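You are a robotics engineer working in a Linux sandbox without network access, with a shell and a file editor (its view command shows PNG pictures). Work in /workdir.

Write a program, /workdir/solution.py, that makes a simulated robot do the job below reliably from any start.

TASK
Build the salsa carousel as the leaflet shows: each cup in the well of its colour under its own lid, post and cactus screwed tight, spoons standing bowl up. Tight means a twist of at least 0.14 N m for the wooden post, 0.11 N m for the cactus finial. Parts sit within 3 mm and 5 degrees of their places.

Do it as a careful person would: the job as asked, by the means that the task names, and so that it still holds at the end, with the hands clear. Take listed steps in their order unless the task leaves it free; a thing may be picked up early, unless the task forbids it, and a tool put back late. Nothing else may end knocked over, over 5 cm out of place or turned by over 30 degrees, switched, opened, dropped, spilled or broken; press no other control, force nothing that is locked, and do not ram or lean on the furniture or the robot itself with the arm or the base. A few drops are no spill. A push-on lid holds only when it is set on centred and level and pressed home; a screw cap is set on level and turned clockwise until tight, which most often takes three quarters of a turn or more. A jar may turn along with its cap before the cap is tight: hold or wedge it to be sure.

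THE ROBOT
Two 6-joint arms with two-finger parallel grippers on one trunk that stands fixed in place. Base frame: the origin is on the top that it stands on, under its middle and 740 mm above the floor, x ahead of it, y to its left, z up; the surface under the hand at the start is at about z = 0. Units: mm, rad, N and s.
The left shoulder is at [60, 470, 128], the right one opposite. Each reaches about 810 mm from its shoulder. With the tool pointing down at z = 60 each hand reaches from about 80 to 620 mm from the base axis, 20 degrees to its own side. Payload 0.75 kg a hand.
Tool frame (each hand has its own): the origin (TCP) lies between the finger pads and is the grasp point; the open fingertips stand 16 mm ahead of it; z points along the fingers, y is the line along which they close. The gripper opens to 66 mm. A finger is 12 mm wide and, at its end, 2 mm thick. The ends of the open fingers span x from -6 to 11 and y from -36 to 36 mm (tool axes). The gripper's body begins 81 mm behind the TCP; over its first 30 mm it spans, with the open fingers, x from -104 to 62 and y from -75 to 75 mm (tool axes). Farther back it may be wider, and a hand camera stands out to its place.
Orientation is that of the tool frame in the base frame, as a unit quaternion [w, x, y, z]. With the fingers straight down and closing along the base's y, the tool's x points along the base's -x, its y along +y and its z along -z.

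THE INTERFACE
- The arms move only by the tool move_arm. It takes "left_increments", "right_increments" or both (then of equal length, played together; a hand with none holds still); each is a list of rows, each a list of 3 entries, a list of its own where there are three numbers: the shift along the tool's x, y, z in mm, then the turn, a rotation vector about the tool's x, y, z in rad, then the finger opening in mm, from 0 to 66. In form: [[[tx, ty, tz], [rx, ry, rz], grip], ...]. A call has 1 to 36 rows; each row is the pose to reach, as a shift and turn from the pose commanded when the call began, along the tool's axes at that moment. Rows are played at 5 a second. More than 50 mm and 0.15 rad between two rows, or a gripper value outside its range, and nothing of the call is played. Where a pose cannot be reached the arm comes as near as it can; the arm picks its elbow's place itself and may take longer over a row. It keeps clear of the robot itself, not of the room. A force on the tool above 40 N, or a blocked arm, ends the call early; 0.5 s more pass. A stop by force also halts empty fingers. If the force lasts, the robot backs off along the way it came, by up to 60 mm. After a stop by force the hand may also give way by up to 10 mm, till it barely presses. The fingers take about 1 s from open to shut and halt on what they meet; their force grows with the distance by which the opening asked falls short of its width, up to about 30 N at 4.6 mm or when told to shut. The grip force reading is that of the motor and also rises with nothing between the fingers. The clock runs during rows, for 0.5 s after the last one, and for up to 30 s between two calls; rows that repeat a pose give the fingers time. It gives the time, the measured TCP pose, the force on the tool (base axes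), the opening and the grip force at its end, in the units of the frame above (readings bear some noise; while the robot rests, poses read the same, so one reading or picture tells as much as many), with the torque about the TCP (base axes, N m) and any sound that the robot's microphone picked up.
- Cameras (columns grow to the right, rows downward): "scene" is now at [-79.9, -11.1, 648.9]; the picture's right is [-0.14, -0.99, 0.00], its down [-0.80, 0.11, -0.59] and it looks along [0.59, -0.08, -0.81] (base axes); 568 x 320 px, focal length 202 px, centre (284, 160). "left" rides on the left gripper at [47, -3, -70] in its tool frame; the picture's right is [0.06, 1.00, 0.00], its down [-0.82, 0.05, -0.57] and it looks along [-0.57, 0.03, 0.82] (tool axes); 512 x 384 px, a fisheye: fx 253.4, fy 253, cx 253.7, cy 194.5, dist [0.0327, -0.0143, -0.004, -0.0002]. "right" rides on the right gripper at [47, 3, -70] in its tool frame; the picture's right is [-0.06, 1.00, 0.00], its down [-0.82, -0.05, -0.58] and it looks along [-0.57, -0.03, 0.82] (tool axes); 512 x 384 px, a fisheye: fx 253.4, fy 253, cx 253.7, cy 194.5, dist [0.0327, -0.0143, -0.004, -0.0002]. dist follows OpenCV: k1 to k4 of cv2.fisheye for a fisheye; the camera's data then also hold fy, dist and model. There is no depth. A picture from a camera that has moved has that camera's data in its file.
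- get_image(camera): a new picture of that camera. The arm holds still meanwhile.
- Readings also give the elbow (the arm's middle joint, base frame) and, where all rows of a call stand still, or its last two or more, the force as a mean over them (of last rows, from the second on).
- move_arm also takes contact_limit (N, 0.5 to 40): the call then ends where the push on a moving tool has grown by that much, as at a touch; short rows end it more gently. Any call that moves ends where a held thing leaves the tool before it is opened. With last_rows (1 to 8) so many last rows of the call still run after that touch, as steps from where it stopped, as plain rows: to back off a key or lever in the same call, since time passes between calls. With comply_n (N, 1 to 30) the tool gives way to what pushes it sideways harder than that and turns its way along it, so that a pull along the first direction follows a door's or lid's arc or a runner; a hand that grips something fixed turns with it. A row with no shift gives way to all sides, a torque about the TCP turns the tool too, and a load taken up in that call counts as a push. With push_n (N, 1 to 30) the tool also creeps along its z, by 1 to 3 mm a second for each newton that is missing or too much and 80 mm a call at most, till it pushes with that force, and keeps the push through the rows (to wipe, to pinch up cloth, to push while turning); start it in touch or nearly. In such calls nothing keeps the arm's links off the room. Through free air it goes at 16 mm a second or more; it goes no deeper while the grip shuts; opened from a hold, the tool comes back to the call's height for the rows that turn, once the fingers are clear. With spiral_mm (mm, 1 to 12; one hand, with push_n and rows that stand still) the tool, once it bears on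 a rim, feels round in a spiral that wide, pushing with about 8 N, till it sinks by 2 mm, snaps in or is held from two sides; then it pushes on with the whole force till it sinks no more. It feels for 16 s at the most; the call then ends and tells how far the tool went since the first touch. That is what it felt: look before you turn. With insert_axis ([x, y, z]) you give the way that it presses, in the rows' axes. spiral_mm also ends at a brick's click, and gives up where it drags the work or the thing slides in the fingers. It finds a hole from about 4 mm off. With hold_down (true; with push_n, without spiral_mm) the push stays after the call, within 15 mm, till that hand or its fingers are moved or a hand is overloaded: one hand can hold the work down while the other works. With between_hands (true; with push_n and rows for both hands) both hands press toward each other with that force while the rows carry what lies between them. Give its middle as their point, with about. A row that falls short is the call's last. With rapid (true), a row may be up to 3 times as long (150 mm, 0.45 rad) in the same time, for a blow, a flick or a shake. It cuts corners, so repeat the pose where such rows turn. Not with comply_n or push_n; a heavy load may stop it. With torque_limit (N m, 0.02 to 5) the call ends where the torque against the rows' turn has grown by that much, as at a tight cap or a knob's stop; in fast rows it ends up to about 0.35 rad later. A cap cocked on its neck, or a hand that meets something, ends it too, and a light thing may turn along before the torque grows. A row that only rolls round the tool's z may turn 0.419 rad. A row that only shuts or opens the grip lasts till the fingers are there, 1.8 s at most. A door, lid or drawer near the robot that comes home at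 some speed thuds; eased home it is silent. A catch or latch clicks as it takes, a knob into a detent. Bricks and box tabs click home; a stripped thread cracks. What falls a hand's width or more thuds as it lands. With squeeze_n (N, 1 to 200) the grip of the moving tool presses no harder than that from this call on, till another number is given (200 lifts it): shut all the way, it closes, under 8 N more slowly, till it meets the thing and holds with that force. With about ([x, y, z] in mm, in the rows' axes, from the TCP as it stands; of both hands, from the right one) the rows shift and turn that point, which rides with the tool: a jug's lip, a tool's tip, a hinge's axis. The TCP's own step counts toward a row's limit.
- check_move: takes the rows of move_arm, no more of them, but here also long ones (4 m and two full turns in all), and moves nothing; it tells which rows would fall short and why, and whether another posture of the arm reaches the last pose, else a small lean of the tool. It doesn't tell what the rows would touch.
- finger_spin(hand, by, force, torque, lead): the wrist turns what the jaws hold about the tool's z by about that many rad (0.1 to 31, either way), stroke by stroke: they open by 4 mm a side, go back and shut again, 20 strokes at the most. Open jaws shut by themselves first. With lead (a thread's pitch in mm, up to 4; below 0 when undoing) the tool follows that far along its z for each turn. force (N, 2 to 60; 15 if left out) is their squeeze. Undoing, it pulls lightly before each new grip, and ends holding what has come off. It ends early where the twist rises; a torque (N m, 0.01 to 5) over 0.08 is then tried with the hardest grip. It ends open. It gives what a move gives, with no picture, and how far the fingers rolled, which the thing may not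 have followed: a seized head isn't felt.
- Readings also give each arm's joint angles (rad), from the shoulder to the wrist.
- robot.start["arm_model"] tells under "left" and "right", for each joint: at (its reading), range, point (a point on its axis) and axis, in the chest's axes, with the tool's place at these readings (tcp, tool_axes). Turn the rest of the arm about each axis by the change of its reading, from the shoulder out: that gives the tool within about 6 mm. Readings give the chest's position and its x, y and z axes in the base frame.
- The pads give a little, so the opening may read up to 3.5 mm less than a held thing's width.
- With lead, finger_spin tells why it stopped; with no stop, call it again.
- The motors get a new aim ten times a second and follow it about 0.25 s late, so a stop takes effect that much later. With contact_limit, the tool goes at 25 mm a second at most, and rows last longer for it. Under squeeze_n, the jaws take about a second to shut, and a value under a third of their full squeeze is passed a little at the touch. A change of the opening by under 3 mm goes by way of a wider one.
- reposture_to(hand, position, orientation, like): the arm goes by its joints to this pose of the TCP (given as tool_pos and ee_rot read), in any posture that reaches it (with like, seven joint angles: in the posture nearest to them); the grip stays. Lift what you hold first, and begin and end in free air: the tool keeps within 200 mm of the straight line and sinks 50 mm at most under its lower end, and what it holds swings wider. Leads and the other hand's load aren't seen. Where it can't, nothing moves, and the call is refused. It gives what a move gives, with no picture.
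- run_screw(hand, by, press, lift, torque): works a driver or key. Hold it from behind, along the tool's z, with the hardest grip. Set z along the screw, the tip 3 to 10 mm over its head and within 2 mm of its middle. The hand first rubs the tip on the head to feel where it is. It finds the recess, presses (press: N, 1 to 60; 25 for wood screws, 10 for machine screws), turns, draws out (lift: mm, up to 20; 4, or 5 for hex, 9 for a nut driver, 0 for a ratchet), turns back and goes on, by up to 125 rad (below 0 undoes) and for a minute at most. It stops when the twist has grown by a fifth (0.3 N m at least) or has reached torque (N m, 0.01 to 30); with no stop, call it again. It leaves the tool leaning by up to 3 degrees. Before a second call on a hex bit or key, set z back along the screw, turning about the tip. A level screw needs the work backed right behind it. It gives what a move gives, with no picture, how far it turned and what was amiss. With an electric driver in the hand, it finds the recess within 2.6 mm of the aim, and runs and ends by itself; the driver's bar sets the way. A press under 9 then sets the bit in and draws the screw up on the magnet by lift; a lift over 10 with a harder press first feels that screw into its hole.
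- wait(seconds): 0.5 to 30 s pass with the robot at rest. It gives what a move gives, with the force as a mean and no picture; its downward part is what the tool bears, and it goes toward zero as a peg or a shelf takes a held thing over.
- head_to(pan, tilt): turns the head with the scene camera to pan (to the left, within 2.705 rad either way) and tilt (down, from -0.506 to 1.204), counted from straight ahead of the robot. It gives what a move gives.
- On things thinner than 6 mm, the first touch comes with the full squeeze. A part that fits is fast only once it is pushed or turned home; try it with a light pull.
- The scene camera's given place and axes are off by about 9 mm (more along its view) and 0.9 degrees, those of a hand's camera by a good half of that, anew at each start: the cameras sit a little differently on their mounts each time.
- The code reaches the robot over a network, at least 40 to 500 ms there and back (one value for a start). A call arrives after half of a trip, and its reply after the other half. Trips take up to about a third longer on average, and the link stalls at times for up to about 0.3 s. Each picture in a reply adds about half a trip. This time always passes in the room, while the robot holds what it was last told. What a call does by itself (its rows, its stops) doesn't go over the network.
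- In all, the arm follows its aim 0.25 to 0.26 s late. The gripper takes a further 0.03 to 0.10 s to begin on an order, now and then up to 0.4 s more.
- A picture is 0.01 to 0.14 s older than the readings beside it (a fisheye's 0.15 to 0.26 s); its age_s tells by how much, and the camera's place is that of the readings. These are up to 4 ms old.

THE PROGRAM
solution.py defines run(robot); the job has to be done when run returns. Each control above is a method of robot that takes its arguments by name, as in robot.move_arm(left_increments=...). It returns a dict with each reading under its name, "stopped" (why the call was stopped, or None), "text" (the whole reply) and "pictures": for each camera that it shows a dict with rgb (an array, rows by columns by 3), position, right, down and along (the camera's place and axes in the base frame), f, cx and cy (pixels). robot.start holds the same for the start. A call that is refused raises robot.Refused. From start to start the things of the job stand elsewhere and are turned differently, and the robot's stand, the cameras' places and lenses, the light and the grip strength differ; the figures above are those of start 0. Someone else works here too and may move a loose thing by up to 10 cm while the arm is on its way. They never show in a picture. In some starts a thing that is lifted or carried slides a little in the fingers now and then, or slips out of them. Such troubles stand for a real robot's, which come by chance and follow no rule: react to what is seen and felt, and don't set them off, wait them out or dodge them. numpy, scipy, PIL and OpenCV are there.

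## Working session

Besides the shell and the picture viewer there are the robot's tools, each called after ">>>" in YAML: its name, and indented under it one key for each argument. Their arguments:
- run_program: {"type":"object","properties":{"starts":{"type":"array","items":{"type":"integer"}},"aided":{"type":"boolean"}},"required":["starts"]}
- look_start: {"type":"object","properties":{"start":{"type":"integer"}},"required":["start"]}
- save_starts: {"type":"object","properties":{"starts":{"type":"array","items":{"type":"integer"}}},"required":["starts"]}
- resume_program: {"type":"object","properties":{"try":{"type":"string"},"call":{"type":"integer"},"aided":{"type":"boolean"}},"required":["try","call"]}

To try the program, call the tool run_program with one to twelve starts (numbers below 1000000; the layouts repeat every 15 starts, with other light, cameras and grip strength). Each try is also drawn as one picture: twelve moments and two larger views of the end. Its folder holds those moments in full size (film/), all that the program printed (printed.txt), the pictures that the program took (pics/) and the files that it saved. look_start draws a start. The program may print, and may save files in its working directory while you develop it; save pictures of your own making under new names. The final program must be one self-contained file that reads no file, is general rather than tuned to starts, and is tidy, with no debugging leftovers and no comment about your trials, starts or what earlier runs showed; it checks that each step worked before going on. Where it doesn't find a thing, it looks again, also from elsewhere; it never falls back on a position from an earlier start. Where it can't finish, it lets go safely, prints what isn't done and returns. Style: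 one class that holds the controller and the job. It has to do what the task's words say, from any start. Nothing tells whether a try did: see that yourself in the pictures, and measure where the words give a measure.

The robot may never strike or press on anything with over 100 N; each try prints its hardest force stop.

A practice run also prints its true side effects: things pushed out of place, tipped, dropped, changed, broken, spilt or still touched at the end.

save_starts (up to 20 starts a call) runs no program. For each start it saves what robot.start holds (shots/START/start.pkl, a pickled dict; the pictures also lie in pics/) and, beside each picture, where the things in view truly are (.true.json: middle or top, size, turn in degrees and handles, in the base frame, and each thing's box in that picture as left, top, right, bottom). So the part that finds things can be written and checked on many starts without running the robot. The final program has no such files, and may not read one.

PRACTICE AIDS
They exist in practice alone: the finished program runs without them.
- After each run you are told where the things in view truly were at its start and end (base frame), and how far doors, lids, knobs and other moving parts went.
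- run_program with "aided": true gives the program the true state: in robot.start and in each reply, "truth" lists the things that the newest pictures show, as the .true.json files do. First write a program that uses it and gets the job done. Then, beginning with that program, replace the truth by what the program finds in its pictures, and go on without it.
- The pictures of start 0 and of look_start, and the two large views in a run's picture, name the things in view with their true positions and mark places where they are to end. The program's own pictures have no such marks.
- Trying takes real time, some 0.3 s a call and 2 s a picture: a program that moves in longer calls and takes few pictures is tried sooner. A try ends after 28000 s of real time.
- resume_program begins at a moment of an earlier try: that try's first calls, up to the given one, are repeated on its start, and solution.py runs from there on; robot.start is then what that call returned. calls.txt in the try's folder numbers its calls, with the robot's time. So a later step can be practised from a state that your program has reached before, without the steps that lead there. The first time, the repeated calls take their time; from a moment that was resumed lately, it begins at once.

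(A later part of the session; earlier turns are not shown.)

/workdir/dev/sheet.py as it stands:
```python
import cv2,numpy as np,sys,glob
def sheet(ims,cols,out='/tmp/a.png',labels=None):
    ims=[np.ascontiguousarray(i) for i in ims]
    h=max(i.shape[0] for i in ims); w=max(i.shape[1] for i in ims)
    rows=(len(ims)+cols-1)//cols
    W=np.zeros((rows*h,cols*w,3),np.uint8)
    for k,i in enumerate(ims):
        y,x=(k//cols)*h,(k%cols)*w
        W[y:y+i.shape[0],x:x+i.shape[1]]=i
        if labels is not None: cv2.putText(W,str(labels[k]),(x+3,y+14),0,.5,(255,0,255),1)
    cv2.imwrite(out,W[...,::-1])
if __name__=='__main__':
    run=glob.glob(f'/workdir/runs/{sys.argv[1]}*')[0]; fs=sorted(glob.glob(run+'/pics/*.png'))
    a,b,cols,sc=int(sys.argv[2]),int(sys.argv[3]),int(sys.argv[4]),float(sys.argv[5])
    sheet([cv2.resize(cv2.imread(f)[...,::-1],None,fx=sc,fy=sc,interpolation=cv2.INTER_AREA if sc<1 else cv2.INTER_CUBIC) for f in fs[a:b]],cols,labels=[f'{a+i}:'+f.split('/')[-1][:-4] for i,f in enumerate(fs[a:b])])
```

View /tmp/a.png

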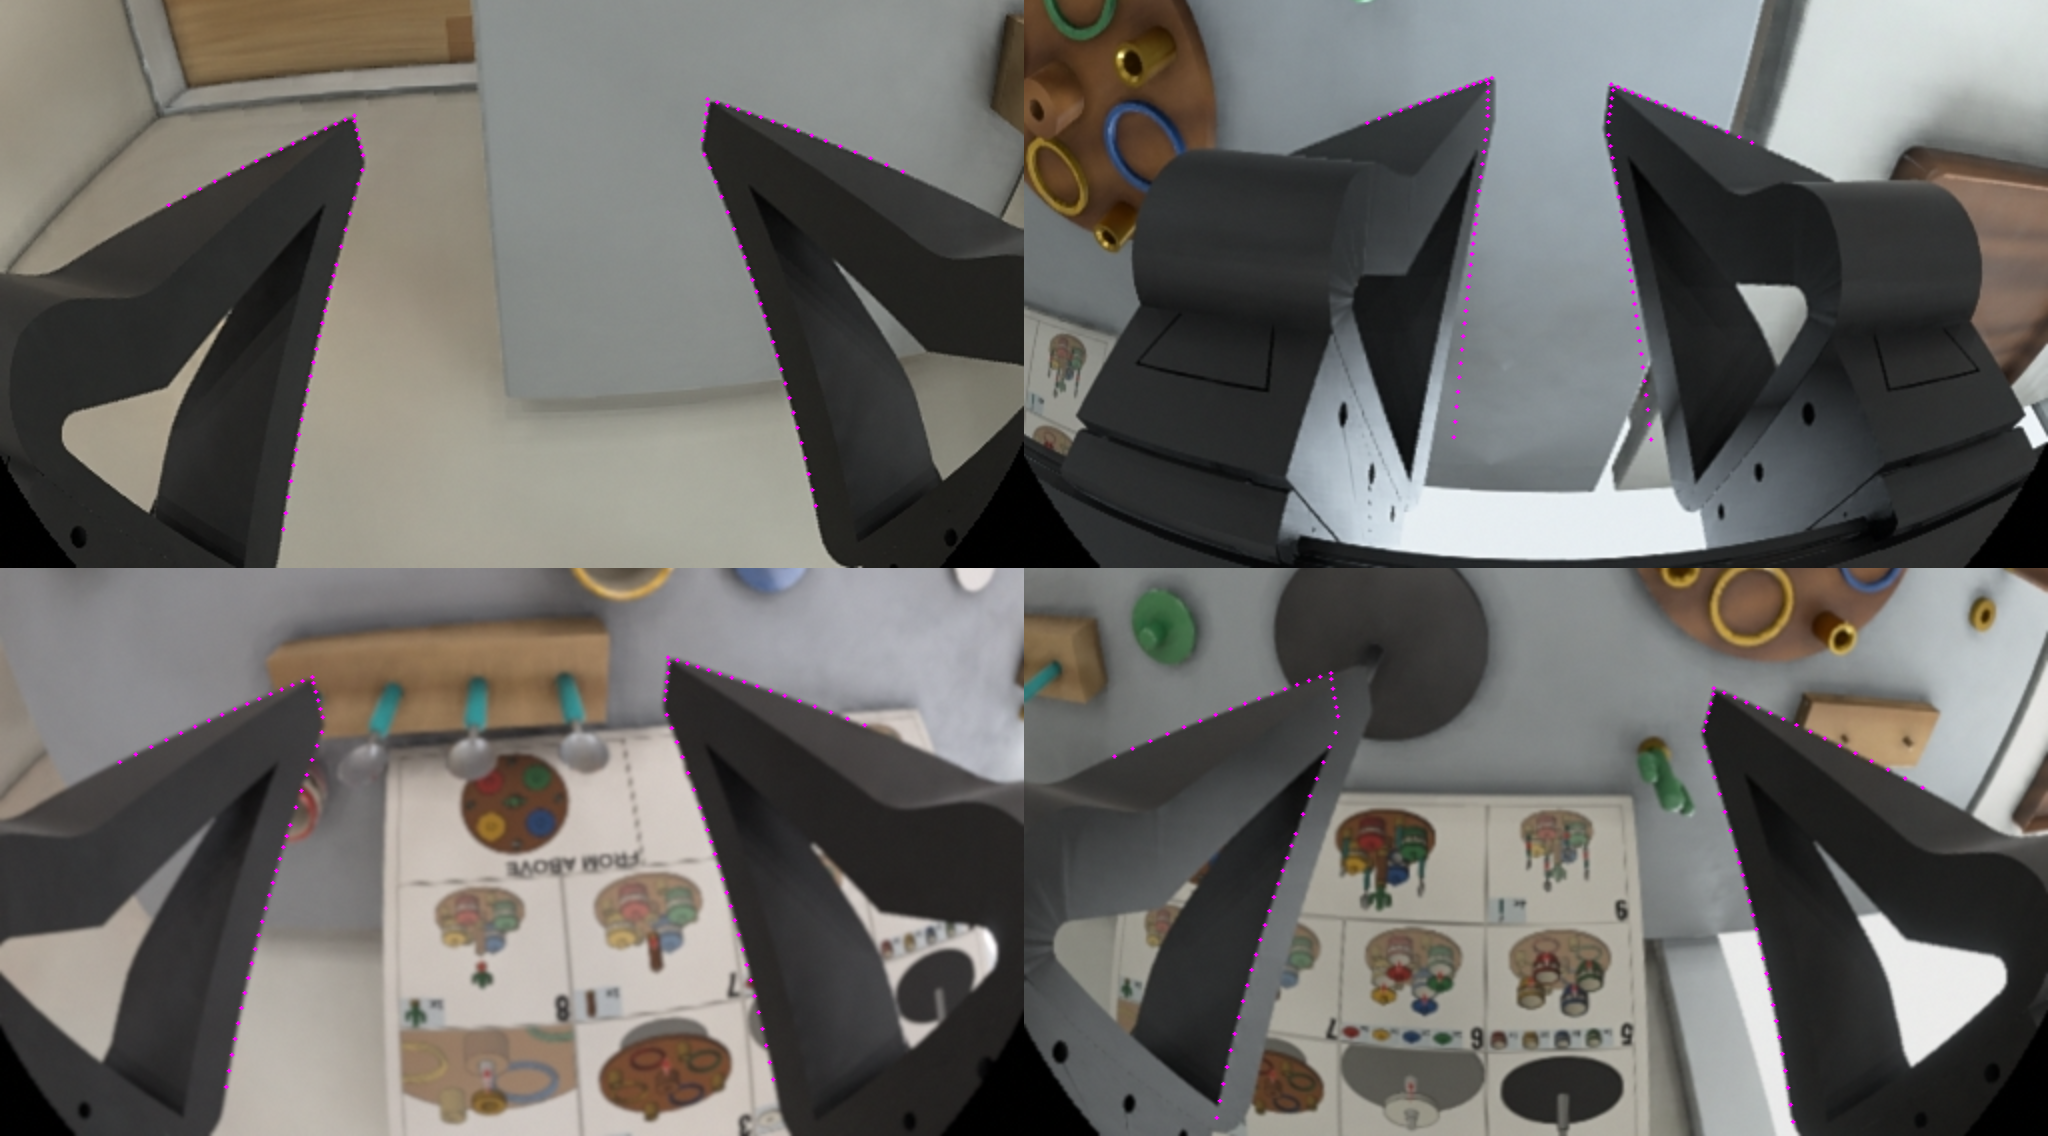

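```bash
cd /workdir; ls; ls dev runs; wc -l dev/*.py; cat dev/p0_geom.py dev/p3_kin.py
```

```text
dev
pics
runs
shots
solution.py
start0
dev:
base0.py
calib.py
dv.py
eng.py
fing.py
fing2.py
fit2.py
fit_tt.py
geo.py
kin.py
models0.py
mot.py
mot2.py
p0_geom.py
p3_kin.py
sheet.py
undist.py

runs:
002_start1
003_start0
004_start0
005_start1
   34 dev/base0.py
   36 dev/calib.py
   63 dev/dv.py
  128 dev/eng.py
   21 dev/fing.py
   49 dev/fing2.py
   30 dev/fit2.py
   14 dev/fit_tt.py
   87 dev/geo.py
   39 dev/kin.py
   14 dev/models0.py
   25 dev/mot.py
   13 dev/mot2.py
   77 dev/p0_geom.py
   70 dev/p3_kin.py
   15 dev/sheet.py
   17 dev/undist.py
  732 total
"""Builds the salsa carousel with two arms, guided by the head and hand cameras."""
from types import SimpleNamespace

import cv2
import numpy as np
from scipy.spatial.transform import Rotation

# ---------------------------------------------------------------------------------------------
# Poses: 4 x 4 matrices in mm. A twist is (shift, rotation vector) about a given point.

UP = np.array([0.0, 0.0, 1.0])


def pose(position=(0, 0, 0), rotation=None):
    matrix = np.eye(4)
    matrix[:3, 3] = position
    if rotation is not None:
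        matrix[:3, :3] = rotation
    return matrix


def turn(vector):
    return cv2.Rodrigues(np.asarray(vector, float).reshape(3, 1))[0]


def turn_vector(rotation):
    return Rotation.from_matrix(rotation).as_rotvec()


def turn_z(angle):
    return turn([0, 0, angle])


def inverse(matrix):
    return pose(-matrix[:3, :3].T @ matrix[:3, 3], matrix[:3, :3].T)


def apply(matrix, points):
    return np.asarray(points, float) @ matrix[:3, :3].T + matrix[:3, 3]


def twisted(matrix, twist, about=None):
    about = matrix[:3, 3] if about is None else about
    rotation = turn(twist[3:])
    return pose(about + rotation @ (matrix[:3, 3] - about) + twist[:3], rotation @ matrix[:3, :3])


def twist_between(start, end):
    return np.r_[end[:3, 3] - start[:3, 3], turn_vector(end[:3, :3] @ start[:3, :3].T)]


def unit(vector):
    vector = np.asarray(vector, float)
    return vector / (np.linalg.norm(vector, axis=-1, keepdims=True) + 1e-12)


def align(source, target):
    """The smallest rotation that takes one direction to another."""
    axis = np.cross(source, target)
    return turn(unit(axis) * np.arctan2(np.linalg.norm(axis), np.dot(source, target)))


def wrap(angle, period=2 * np.pi):
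    return (angle + period / 2) % period - period / 2


def heading(vector):
    return np.arctan2(vector[1], vector[0])


def level(angle):
    return np.array([np.cos(angle), np.sin(angle), 0.0])


def skew(v):
    return np.array([[0, -v[2], v[1]], [v[2], 0, -v[0]], [-v[1], v[0], 0.0]])

# ---------------------------------------------------------------------------------------------
# Arm kinematics. An error vector describes how the true arm differs from the one that is read.

JOINTS = [0, 1, 3, 4, 5, 6]
OFFSETS, SAG, BASE, LINKS, WRIST, DRIFT, MOUNT = (
    slice(0, 6), slice(6, 9), slice(9, 15), slice(15, 21), slice(21, 27), slice(27, 33), slice(33, 39))
DRIFT_SIGMA = np.r_[[0.4] * 3, [0.002] * 3]
ERROR_SIGMA = np.r_[0.015, 0.02, 0.02, 0.045, 0.045, 0.045, [0.008] * 3, 5, 5, 3, [0.008] * 3, [2.0] * 6,
                    1, 1, 2, [0.005] * 3, DRIFT_SIGMA, [3.5] * 3, [0.01] * 3]
NO_ERROR = np.zeros(len(ERROR_SIGMA))


def rotation_of(columns):
    u, _, vt = np.linalg.svd(np.asarray(columns, float))
    return u @ vt


def make_chain(model, chest):
    points = np.array(model["point"], float)[JOINTS] + chest
    return SimpleNamespace(
        points=points, axes=unit(np.array(model["axis"], float)[JOINTS]), rest=np.array(model["at"])[JOINTS],
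        limits=np.array(model["range"])[JOINTS], shoulder=points[1],
        tool=pose(np.array(model["tcp"]) + chest, rotation_of(np.array(model["tool_axes"]).T)))


def forward(chain, joints, error=NO_ERROR):
    """Tool pose, joint points and joint axes at these joint angles."""
    angles = joints - chain.rest + error[OFFSETS]
    upper, fore = joints[1], joints[1] + joints[2]
    angles[[1, 2, 4]] += error[SAG] * [np.sin(upper) + np.sin(fore), np.sin(fore), np.sin(fore + joints[4])]
    rotation = turn(error[BASE][3:])
    shift = error[BASE][:3] + chain.shoulder - rotation @ chain.shoulder
    points, axes = np.empty((6, 3)), np.empty((6, 3))
    for j in range(6):
        if j in (2, 3):
            shift = shift + rotation @ error[LINKS][3 * j - 6:3 * j - 3]
        points[j], axes[j] = rotation @ chain.points[j] + shift, rotation @ chain.axes[j]
        rotation = rotation @ turn(chain.axes[j] * angles[j])
        shift = points[j] - rotation @ chain.points[j]
    tool = pose(shift, rotation) @ chain.tool @ pose(error[WRIST][:3], turn(error[WRIST][3:]))
    return twisted(tool, error[DRIFT]), points, axes


def arm_jacobian(tool, points, axes):
    return np.vstack([np.cross(axes, tool[:3, 3] - points).T, axes.T])


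def solve_joints(chain, target, joints, error=NO_ERROR):
    """Joint angles near the given ones that put the tool at the target, or None."""
    for _ in range(20):
        tool, points, axes = forward(chain, joints, error)
        miss = twist_between(tool, target)
        if np.abs(miss * [1, 1, 1, 300, 300, 300]).max() < 0.02:
            return joints
        step = np.linalg.lstsq(arm_jacobian(tool, points, axes), miss, rcond=None)[0]
        joints = joints + step * min(1.0, 0.4 / np.abs(step).max())
    return None


def camera_pose(chain, mount, joints, error):
    return forward(chain, joints, error)[0] @ twisted(mount, error[MOUNT])


def camera_jacobian(chain, mount, joints, error):
    """How the hand camera's pose changes with each entry of the error vector."""
    camera = camera_pose(chain, mount, joints, error)
    steps = np.diag(ERROR_SIGMA * 1e-3)
    return np.stack([twist_between(camera, camera_pose(chain, mount, joints, error + step)) / step.max()
                     for step in steps], 1)
```

```bash
cd /workdir; cat dev/eng.py dev/models0.py dev/dv.py
```

```text
from p0_geom import *
COLOURS = dict(table=(170,170,170), red=(200,75,75), yellow=(230,190,65), green=(70,145,85), blue=(65,105,185),
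  wood=(180,120,78), hole=(45,28,15), brass=(215,170,50), tube=(130,80,15), white=(240,238,232), shade=(110,110,108), iron=(65,63,62), steel=(185,185,188),
  cream=(160,155,135), teal=(50,160,150), post=(175,115,65), cactus=(75,150,90), any=(0,0,0), rack=(175,140,90))
MATERIAL={n:i for i,n in enumerate(COLOURS)}
OPP=np.array([[.25,.25,.25],[.71,-.71,0],[.41,.41,-.82]],np.float32)
PALETTE=np.array(list(COLOURS.values()),float)@OPP.T

def lathe(profile, position=(0,0,0), rotation=None):
    rz=np.array([p[:2] for p in profile],float); names=[]
    for p in profile[:-1]: names.append(p[2] if len(p)>2 else names[-1])
    mid=(rz[:,1].min()+rz[:,1].max())/2
    return SimpleNamespace(rz=rz,material=np.array([MATERIAL[n] for n in names]),pose=pose(position,rotation),middle=mid,bound=np.hypot(rz[:,0],rz[:,1]-mid).max())

def make_view(picture):
    axes=np.stack([picture['right'],picture['down'],picture['along']],1); u,_,vt=np.linalg.svd(axes)
    rgb=np.asarray(picture['rgb']).astype(np.float32)
    return SimpleNamespace(pose=pose(picture['position'],u@vt),rgb=rgb,image=rgb@OPP.T,focal=np.array([picture['f'],picture.get('fy',picture['f'])]),
        centre=np.array([picture['cx'],picture['cy']]),dist=picture['dist'] if picture.get('model')=='fisheye' else None,blind=np.zeros(rgb.shape[:2],bool))

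def project(view,points):
    c=(points-view.pose[:3,3])@view.pose[:3,:3]
    if view.dist is None: return view.centre+view.focal*c[...,:2]/np.maximum(c[...,2:],1e-3)
    r=np.hypot(c[...,0],c[...,1])+1e-9; th=np.arctan2(r,c[...,2]); k=view.dist; t2=th*th
    return view.centre+view.focal*c[...,:2]*(th*(1+t2*(k[0]+t2*(k[1]+t2*(k[2]+t2*k[3]))))/r)[...,None]

def rays(view,pixels):
    xy=(np.asarray(pixels,float)-view.centre)/view.focal; r=np.hypot(xy[...,0],xy[...,1])+1e-12
    th=np.arctan(r)
    if view.dist is not None:
        k=view.dist; th=r
        for _ in range(5): t2=th*th; th=r/(1+t2*(k[0]+t2*(k[1]+t2*(k[2]+t2*k[3]))))
    return np.concatenate([xy*(np.sin(th)/r)[...,None],np.cos(th)[...,None]],-1)@view.pose[:3,:3].T

def cast(origin,directions,scene):
    n=len(directions); depth=np.full(n,np.inf); material=np.zeros(n,int); owner=np.full(n,-1)
    for index,(body,where) in enumerate(scene):
        for piece in body:
            frame=where@piece.pose; o=(origin-frame[:3,3])@frame[:3,:3]
            to=frame[:3,3]+piece.middle*frame[:3,2]-origin; along=directions@to
            near=np.flatnonzero(to@to-along**2<piece.bound**2)
            if not len(near): continue
            d=directions[near]@frame[:3,:3]; dz=d[:,2:]
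            (r0,z0),(r1,z1)=piece.rz[:-1].T,piece.rz[1:].T
            flat=z0==z1; k=(r1-r0)/np.where(flat,1,z1-z0); ro=r0+k*(o[2]-z0)
            dd=(d[:,:2]**2).sum(1)[:,None]; od=(d[:,:2]@o[:2])[:,None]; oo=o[:2]@o[:2]
            a=dd-(k*dz)**2; b=od-ro*k*dz; c=oo-ro**2
            with np.errstate(all='ignore'):
                root=np.sqrt(b*b-a*c); t=np.full(a.shape,np.inf)
                for s in ((-b-root)/a,(-b+root)/a):
                    t=np.where((s>0)&(s<t)&((o[2]+s*dz-z0)*(o[2]+s*dz-z1)<=0),s,t)
                s=(z0-o[2])/dz; r=np.sqrt(oo+2*s*od+s*s*dd)
                t=np.where(flat,np.where((s>0)&((r-r0)*(r-r1)<=0),s,np.inf),t)
            first=t.argmin(1); t=t.min(1); closer=t<depth[near]; near=near[closer]
            depth[near]=t[closer]; material[near]=piece.material[first[closer]]; owner[near]=index
    return material,owner,depth

def contour(view,body,where,spacing=4.,counts=None):
    """points and tangents (body frame) that may show as edges"""
    points=[];tangents=[]; eye=apply(inverse(where),view.pose[:3,3]); used=[]; it=iter(counts or ())
    def count(x):
        used.append(next(it) if counts else int(x)); return used[-1]
    for piece in body:
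        o=apply(inverse(piece.pose),eye); step=spacing*np.linalg.norm(o-[0,0,piece.middle])/view.focal[0]
        P=[];T=[]
        for r,z in piece.rz:
            if r>0:
                n=count(np.clip(2*np.pi*r/step,12,160)); a=np.arange(n)*2*np.pi/n
                P.append(np.stack([r*np.cos(a),r*np.sin(a),np.full(n,z)],1)); T.append(np.stack([-np.sin(a),np.cos(a),0*a],1))
        for (r0,z0),(r1,z1) in zip(piece.rz[:-1],piece.rz[1:]):
            if z0==z1: continue
            k=(r1-r0)/(z1-z0); c=(r0+k*(o[2]-z0))/(np.hypot(o[0],o[1])+1e-9)
            n=count(np.clip(np.hypot(r1-r0,z1-z0)/step+.7,0,60) if abs(c)<1 else 0)
            if n==0: continue
            s=((np.arange(n)+.5)/n)[:,None]
            for side in(-1,1):
                e=level(heading(o)+side*np.arccos(np.clip(c,-1,1))); a,b=r0*e+z0*UP,r1*e+z1*UP
                P.append(a+s*(b-a)); T.append(np.tile(unit(b-a),(n,1)))
        points.append(apply(piece.pose,np.vstack(P))); tangents.append(np.vstack(T)@piece.pose[:3,:3].T)
    return np.vstack(points),np.vstack(tangents),used

def visible(view,pixels):
    h,w=view.blind.shape; x,y=pixels[...,0],pixels[...,1]
    return (x>2)&(x<w-3)&(y>2)&(y<h-3)&~view.blind[np.clip(y,0,h-1).astype(int),np.clip(x,0,w-1).astype(int)]

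def model_edges(view,body,where,others=(),spacing=4.):
    P,T,used=contour(view,body,where,spacing); W=apply(where,P); uv=project(view,W)
    idx=np.flatnonzero(visible(view,uv)); W=W[idx]; uv=uv[idx]
    tg=unit(project(view,W+.05*T[idx]@where[:3,:3].T)-uv); n=np.stack([tg[:,1],-tg[:,0]],1)
    eye=view.pose[:3,3]
    m,own,depth=(a.reshape(2,-1) for a in cast(eye,rays(view,np.vstack([uv-.15*n,uv+.15*n])),[(body,where),*others]))
    step=PALETTE[m[1]]-PALETTE[m[0]]; dist=np.linalg.norm(W-eye,axis=1)
    ok=(np.linalg.norm(step,axis=1)>18)&(own==0).any(0)&(depth.min(0)>dist-3.5)&(m!=MATERIAL['any']).all(0)
    return SimpleNamespace(index=idx[ok],points=P[idx[ok]],normal=n[ok],step=unit(step[ok]),counts=used,material=m[:,ok])

def seek(view,uv,normal,step,reach):
    """offset along the normal of the best edge, and its strength"""
    pitch=.5 if reach<5 else 1.; k=np.arange(-reach-2*pitch,reach+2.01*pitch,pitch); tg=np.stack([-normal[:,1],normal[:,0]],1); prof=0
    line=uv[:,None]+k[None,:,None]*normal[:,None]
    for a in(-1,0,1):
        m=(line+a*tg[:,None]).astype(np.float32)
        prof=prof+cv2.remap(view.image,m[...,0],m[...,1],cv2.INTER_CUBIC,borderMode=cv2.BORDER_REPLICATE)/3
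    grad=(prof[:,2:]-prof[:,:-2])/(2*pitch); g=np.einsum('nkc,nc->nk',grad,step); k=k[1:-1]
    g=np.where(g>0,g*g/(np.linalg.norm(grad,axis=2)+1e-6),0)
    peak=(g[:,1:-1]>=g[:,2:])&(g[:,1:-1]>g[:,:-2])&visible(view,line[:,2:-2])
    score=np.where(peak,g[:,1:-1]*np.exp(-.5*(k[1:-1]/reach)**2),0); i=score.argmax(1)+1; r=np.arange(len(uv))
    a,b,c=g[r,i-1],g[r,i],g[r,i+1]
    return k[i]+.5*pitch*np.clip((a-c)/np.minimum(a-2*b+c,-1e-6),-1,1),score.max(1)

def jacobian(view,points,normal,about):
    uv=project(view,points); G=np.stack([((project(view,points+.01*e)-uv)*normal).sum(1)*100 for e in np.eye(3)],1)
    return uv,np.hstack([G,np.cross(points-about,G)])

def fit(view,body,where,spread,others=(),reaches=(12,8,5,3,2),thr=3.):
    """spread: 6x6 covariance of the twist about the body's origin"""
    first=where; prior=np.linalg.inv(spread); info=np.zeros((6,6)); share=0; n=0
    for reach in reaches:
        e=model_edges(view,body,where,others)
        n=len(e.points)
        if n<8: break
        uv=project(view,apply(where,e.points)); off,strength=seek(view,uv,e.normal,e.step,reach); target=uv+off[:,None]*e.normal
        base=np.clip(strength/thr-1,0,1); 
        for scale in (reach/2,reach/3,reach/4):
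            uv,J=jacobian(view,apply(where,e.points),e.normal,where[:3,3]); r=((target-uv)*e.normal).sum(1)
            w=base/(1+(r/scale)**2)/(2*scale)**2; info=J.T@(J*w[:,None])
            where=twisted(where,np.linalg.solve(info+prior,J.T@(w*r)-prior@twist_between(first,where)))
        share=np.mean((base>.5)&(abs(r)<1.2))
    return SimpleNamespace(pose=where,info=info,share=share,count=n)
from dv import *
def tt():
    b=[lathe([(6.4,0,'wood'),(105,0),(105,10),(18,10),(18,34),(6.4,34,'hole'),(6.4,0)])]
    for k,c in enumerate(['yellow','blue','green','red']):
        b.append(lathe([(28,10,c),(28,14.4),(23.7,14.4),(23.25,10)],67.3*level(np.pi/4+k*np.pi/2)))
        b.append(lathe([(10.5,10,'tube'),(10.5,33.4,'brass'),(7.5,33.4),(5.9,31.5,'hole'),(5.9,10)],86.3*level(k*np.pi/2)))
    return b
TT=tt()
def foot(p): return [lathe([(70,0,'iron'),(70,p['zf']),(p['rs'],p['zf'],'steel'),(p['rs'],p['zsh']),(p['rt'],p['zsh']),(p['rt'],77),(0,77)])]
def ring(p): return [lathe([(p['rhole'],0,'white'),(27,0),(27,8),(p['rhole'],8,'shade'),(p['rhole'],0)])]
def collar(p): return [lathe([(p['chole'],0,'tube'),(14,0),(14,8,'brass'),(p['chole'],8,'hole'),(p['chole'],0)])]
def cup(p,c): return [lathe([(0,0,c),(p['c0'],0),(p['c1'],5),(p['c2'],12),(p['c3'],p['b0'],'any'),(p['c4'],27,'cream'),(p['c4'],p['b1'],c),(p['c5'],44),(p['c6'],46),(p['c7'],p['zi'],'cream'),(p['c7']-1,25),(17,5),(0,5)])]
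def lid(p,c): return [lathe([(0,0,c),(p['l0'],0),(p['l0'],p['lz0']),(p['l1'],p['lz0']),(p['l1'],p['lz1']),(p['lk'],p['lz2']),(p['lk'],26.5),(p['lk']-1.5,28),(0,28)])]
par=dict(zf=8,rs=6,zsh=62,rt=4,rhole=6.4,chole=6.4,c0=20,c1=21,c2=24,c3=27,c4=27.5,c5=28,c6=27,c7=24.5,zi=45,b0=20,b1=33,l0=22,lz0=5,l1=28,lz1=8,lk=7.5,lz2=12)
from eng import *
import pickle,glob
from sheet import sheet
from scipy.optimize import least_squares
np.set_printoptions(precision=2,suppress=True,linewidth=200)
def Rq(q): return Rotation.from_quat([q[1],q[2],q[3],q[0]]).as_matrix()
def loadlog(run): return pickle.load(open(glob.glob(f'/workdir/runs/{run}*/log.pkl')[0],'rb'))
def views(run):
    vs=[]
    for e in loadlog(run):
        if e[0]=='pic':
            v=make_view(e[2]); v.o=e[3]; v.h=e[1]; v.pose0=v.pose.copy(); v.truth=e[4]; vs.append(v)
            if v.h!='scene': v.tool=pose(v.o[v.h+'_tool_pos'],Rq(v.o[v.h+'_ee_rot'])); v.q=np.array(v.o[v.h+'_joint angles']); v.w=v.o[v.h+'_gripper_width']
    for h in('left','right'):
        u=[v for v in vs if v.h==h and v.w>64]
        if len(u)>5:
            d=np.mean([(v.rgb.max(2)<130)&(np.ptp(v.rgb,axis=2)<22) for v in u],0)>.75; m=cv2.dilate(d.astype(np.uint8),np.ones((7,7)))>0
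            for v in u: v.blind=m
    return vs
def draw(v,scene,sc=2,crop=None,sp=4.):
    im=cv2.resize(v.rgb.astype(np.uint8),None,fx=sc,fy=sc,interpolation=cv2.INTER_CUBIC); U=[]
    for i,(b,w) in enumerate(scene):
        e=model_edges(v,b,w,scene[:i]+scene[i+1:],sp); U.append(project(v,apply(w,e.points)))
    uv=(np.vstack(U)+.5)*sc-.5
    for u in uv: cv2.circle(im,(int(u[0]*16),int(u[1]*16)),14,(255,0,255),-1,cv2.LINE_AA,4)
    if crop and len(uv):
        c=((uv.max(0)+uv.min(0))/2).astype(int); x=int(np.clip(c[0]-crop,0,im.shape[1]-2*crop)); y=int(np.clip(c[1]-crop,0,im.shape[0]-2*crop)); im=im[y:y+2*crop,x:x+2*crop]
    return im
def cov(p,r): return np.diag(np.r_[np.ones(3)*p,np.radians(np.ones(3)*r)]**2)
def bundle(vs,model,par,free,reaches,sig=(10,4),thr=4,ps=3.):
    """model(par)->scene ; camera poses free (prior about the tcp)"""
    for reach in reaches:
        sc=model(par); x0=np.array([par[k] for k in free],float); nf=len(free)
        scs=[model({**par,k:par[k]+.01}) for k in free]; H=np.zeros((nf+6*len(vs),)*2); data=[]
        for iv,v in enumerate(vs):
            Js=[];rs=[];ws=[]; tcp=(v.pose@inverse(v.pose0)@v.tool)[:3,3]
            for i,(b,w) in enumerate(sc):
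                e=model_edges(v,b,w,sc[:i]+sc[i+1:],3.)
                if len(e.points)<5: continue
                W=apply(w,e.points); uv,J=jacobian(v,W,e.normal,tcp); off,st=seek(v,uv,e.normal,e.step,reach)
                Jp=np.zeros((len(W),nf))
                for k,s2 in enumerate(scs):
                    Jp[:,k]=(J[:,:3]*(apply(s2[i][1],contour(v,s2[i][0],s2[i][1],3.,e.counts)[0][e.index])-W)).sum(1)/.01
                Js.append(np.hstack([Jp,-J])); rs.append(off); ws.append(np.clip(st/thr-1,0,1))
            data.append((np.vstack(Js),np.concatenate(rs),np.concatenate(ws),tcp) if Js else (np.zeros((0,nf+6)),np.zeros(0),np.zeros(0),tcp))
        x=np.zeros(len(H))
        for scale in (reach/2,reach/3,reach/4,reach/5):
            H[:]=0; g=np.zeros(len(H)); H[range(nf),range(nf)]=1/ps**2; res=[]
            for iv,(v,(J,r,w0,tcp)) in enumerate(zip(vs,data)):
                ix=np.r_[np.arange(nf),nf+6*iv+np.arange(6)].astype(int); rr=r-J@x[ix]; w=w0/(1+(rr/scale)**2)/(2*scale)**2; res.append(rr[w0>.5])
                H[np.ix_(ix,ix)]+=J.T@(J*w[:,None]); g[ix]+=J.T@(w*r)
                if sig is None: H[ix[nf:],ix[nf:]]+=1e12; continue
                P=np.linalg.inv(cov(*sig)); H[np.ix_(ix[nf:],ix[nf:])]+=P; g[ix[nf:]]-=P@twist_between(getattr(v,'prior',v.tool),v.pose@inverse(v.pose0)@v.tool)
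            x=np.linalg.solve(H,g)
        par.update(zip(free,x0+x[:nf]))
        for iv,v in enumerate(vs): v.pose=twisted(v.pose,x[nf+6*iv:][:6],data[iv][3])
    S=np.sqrt(np.diag(np.linalg.inv(H)))
    for iv,v in enumerate(vs): v.sd=S[nf+6*iv:][:6]; v.res=np.median(abs(res[iv])) if len(res[iv]) else 0
    print('med',np.median(abs(np.concatenate(res))).round(3),' '.join(f'{k}={par[k]:.2f}({S[i]:.2f})' for i,k in enumerate(free)))
def err(v):
    t=twist_between(v.tool,v.pose@inverse(v.pose0)@v.tool); return np.r_[t[:3],np.degrees(t[3:])]
def report(vs):
    for v in vs: print(v.q[[0,1,3,4,5,6]],'err',err(v),'sd',v.sd[:3].max().round(1),np.degrees(v.sd[3:].max()).round(2),'res',round(v.res,2))
```

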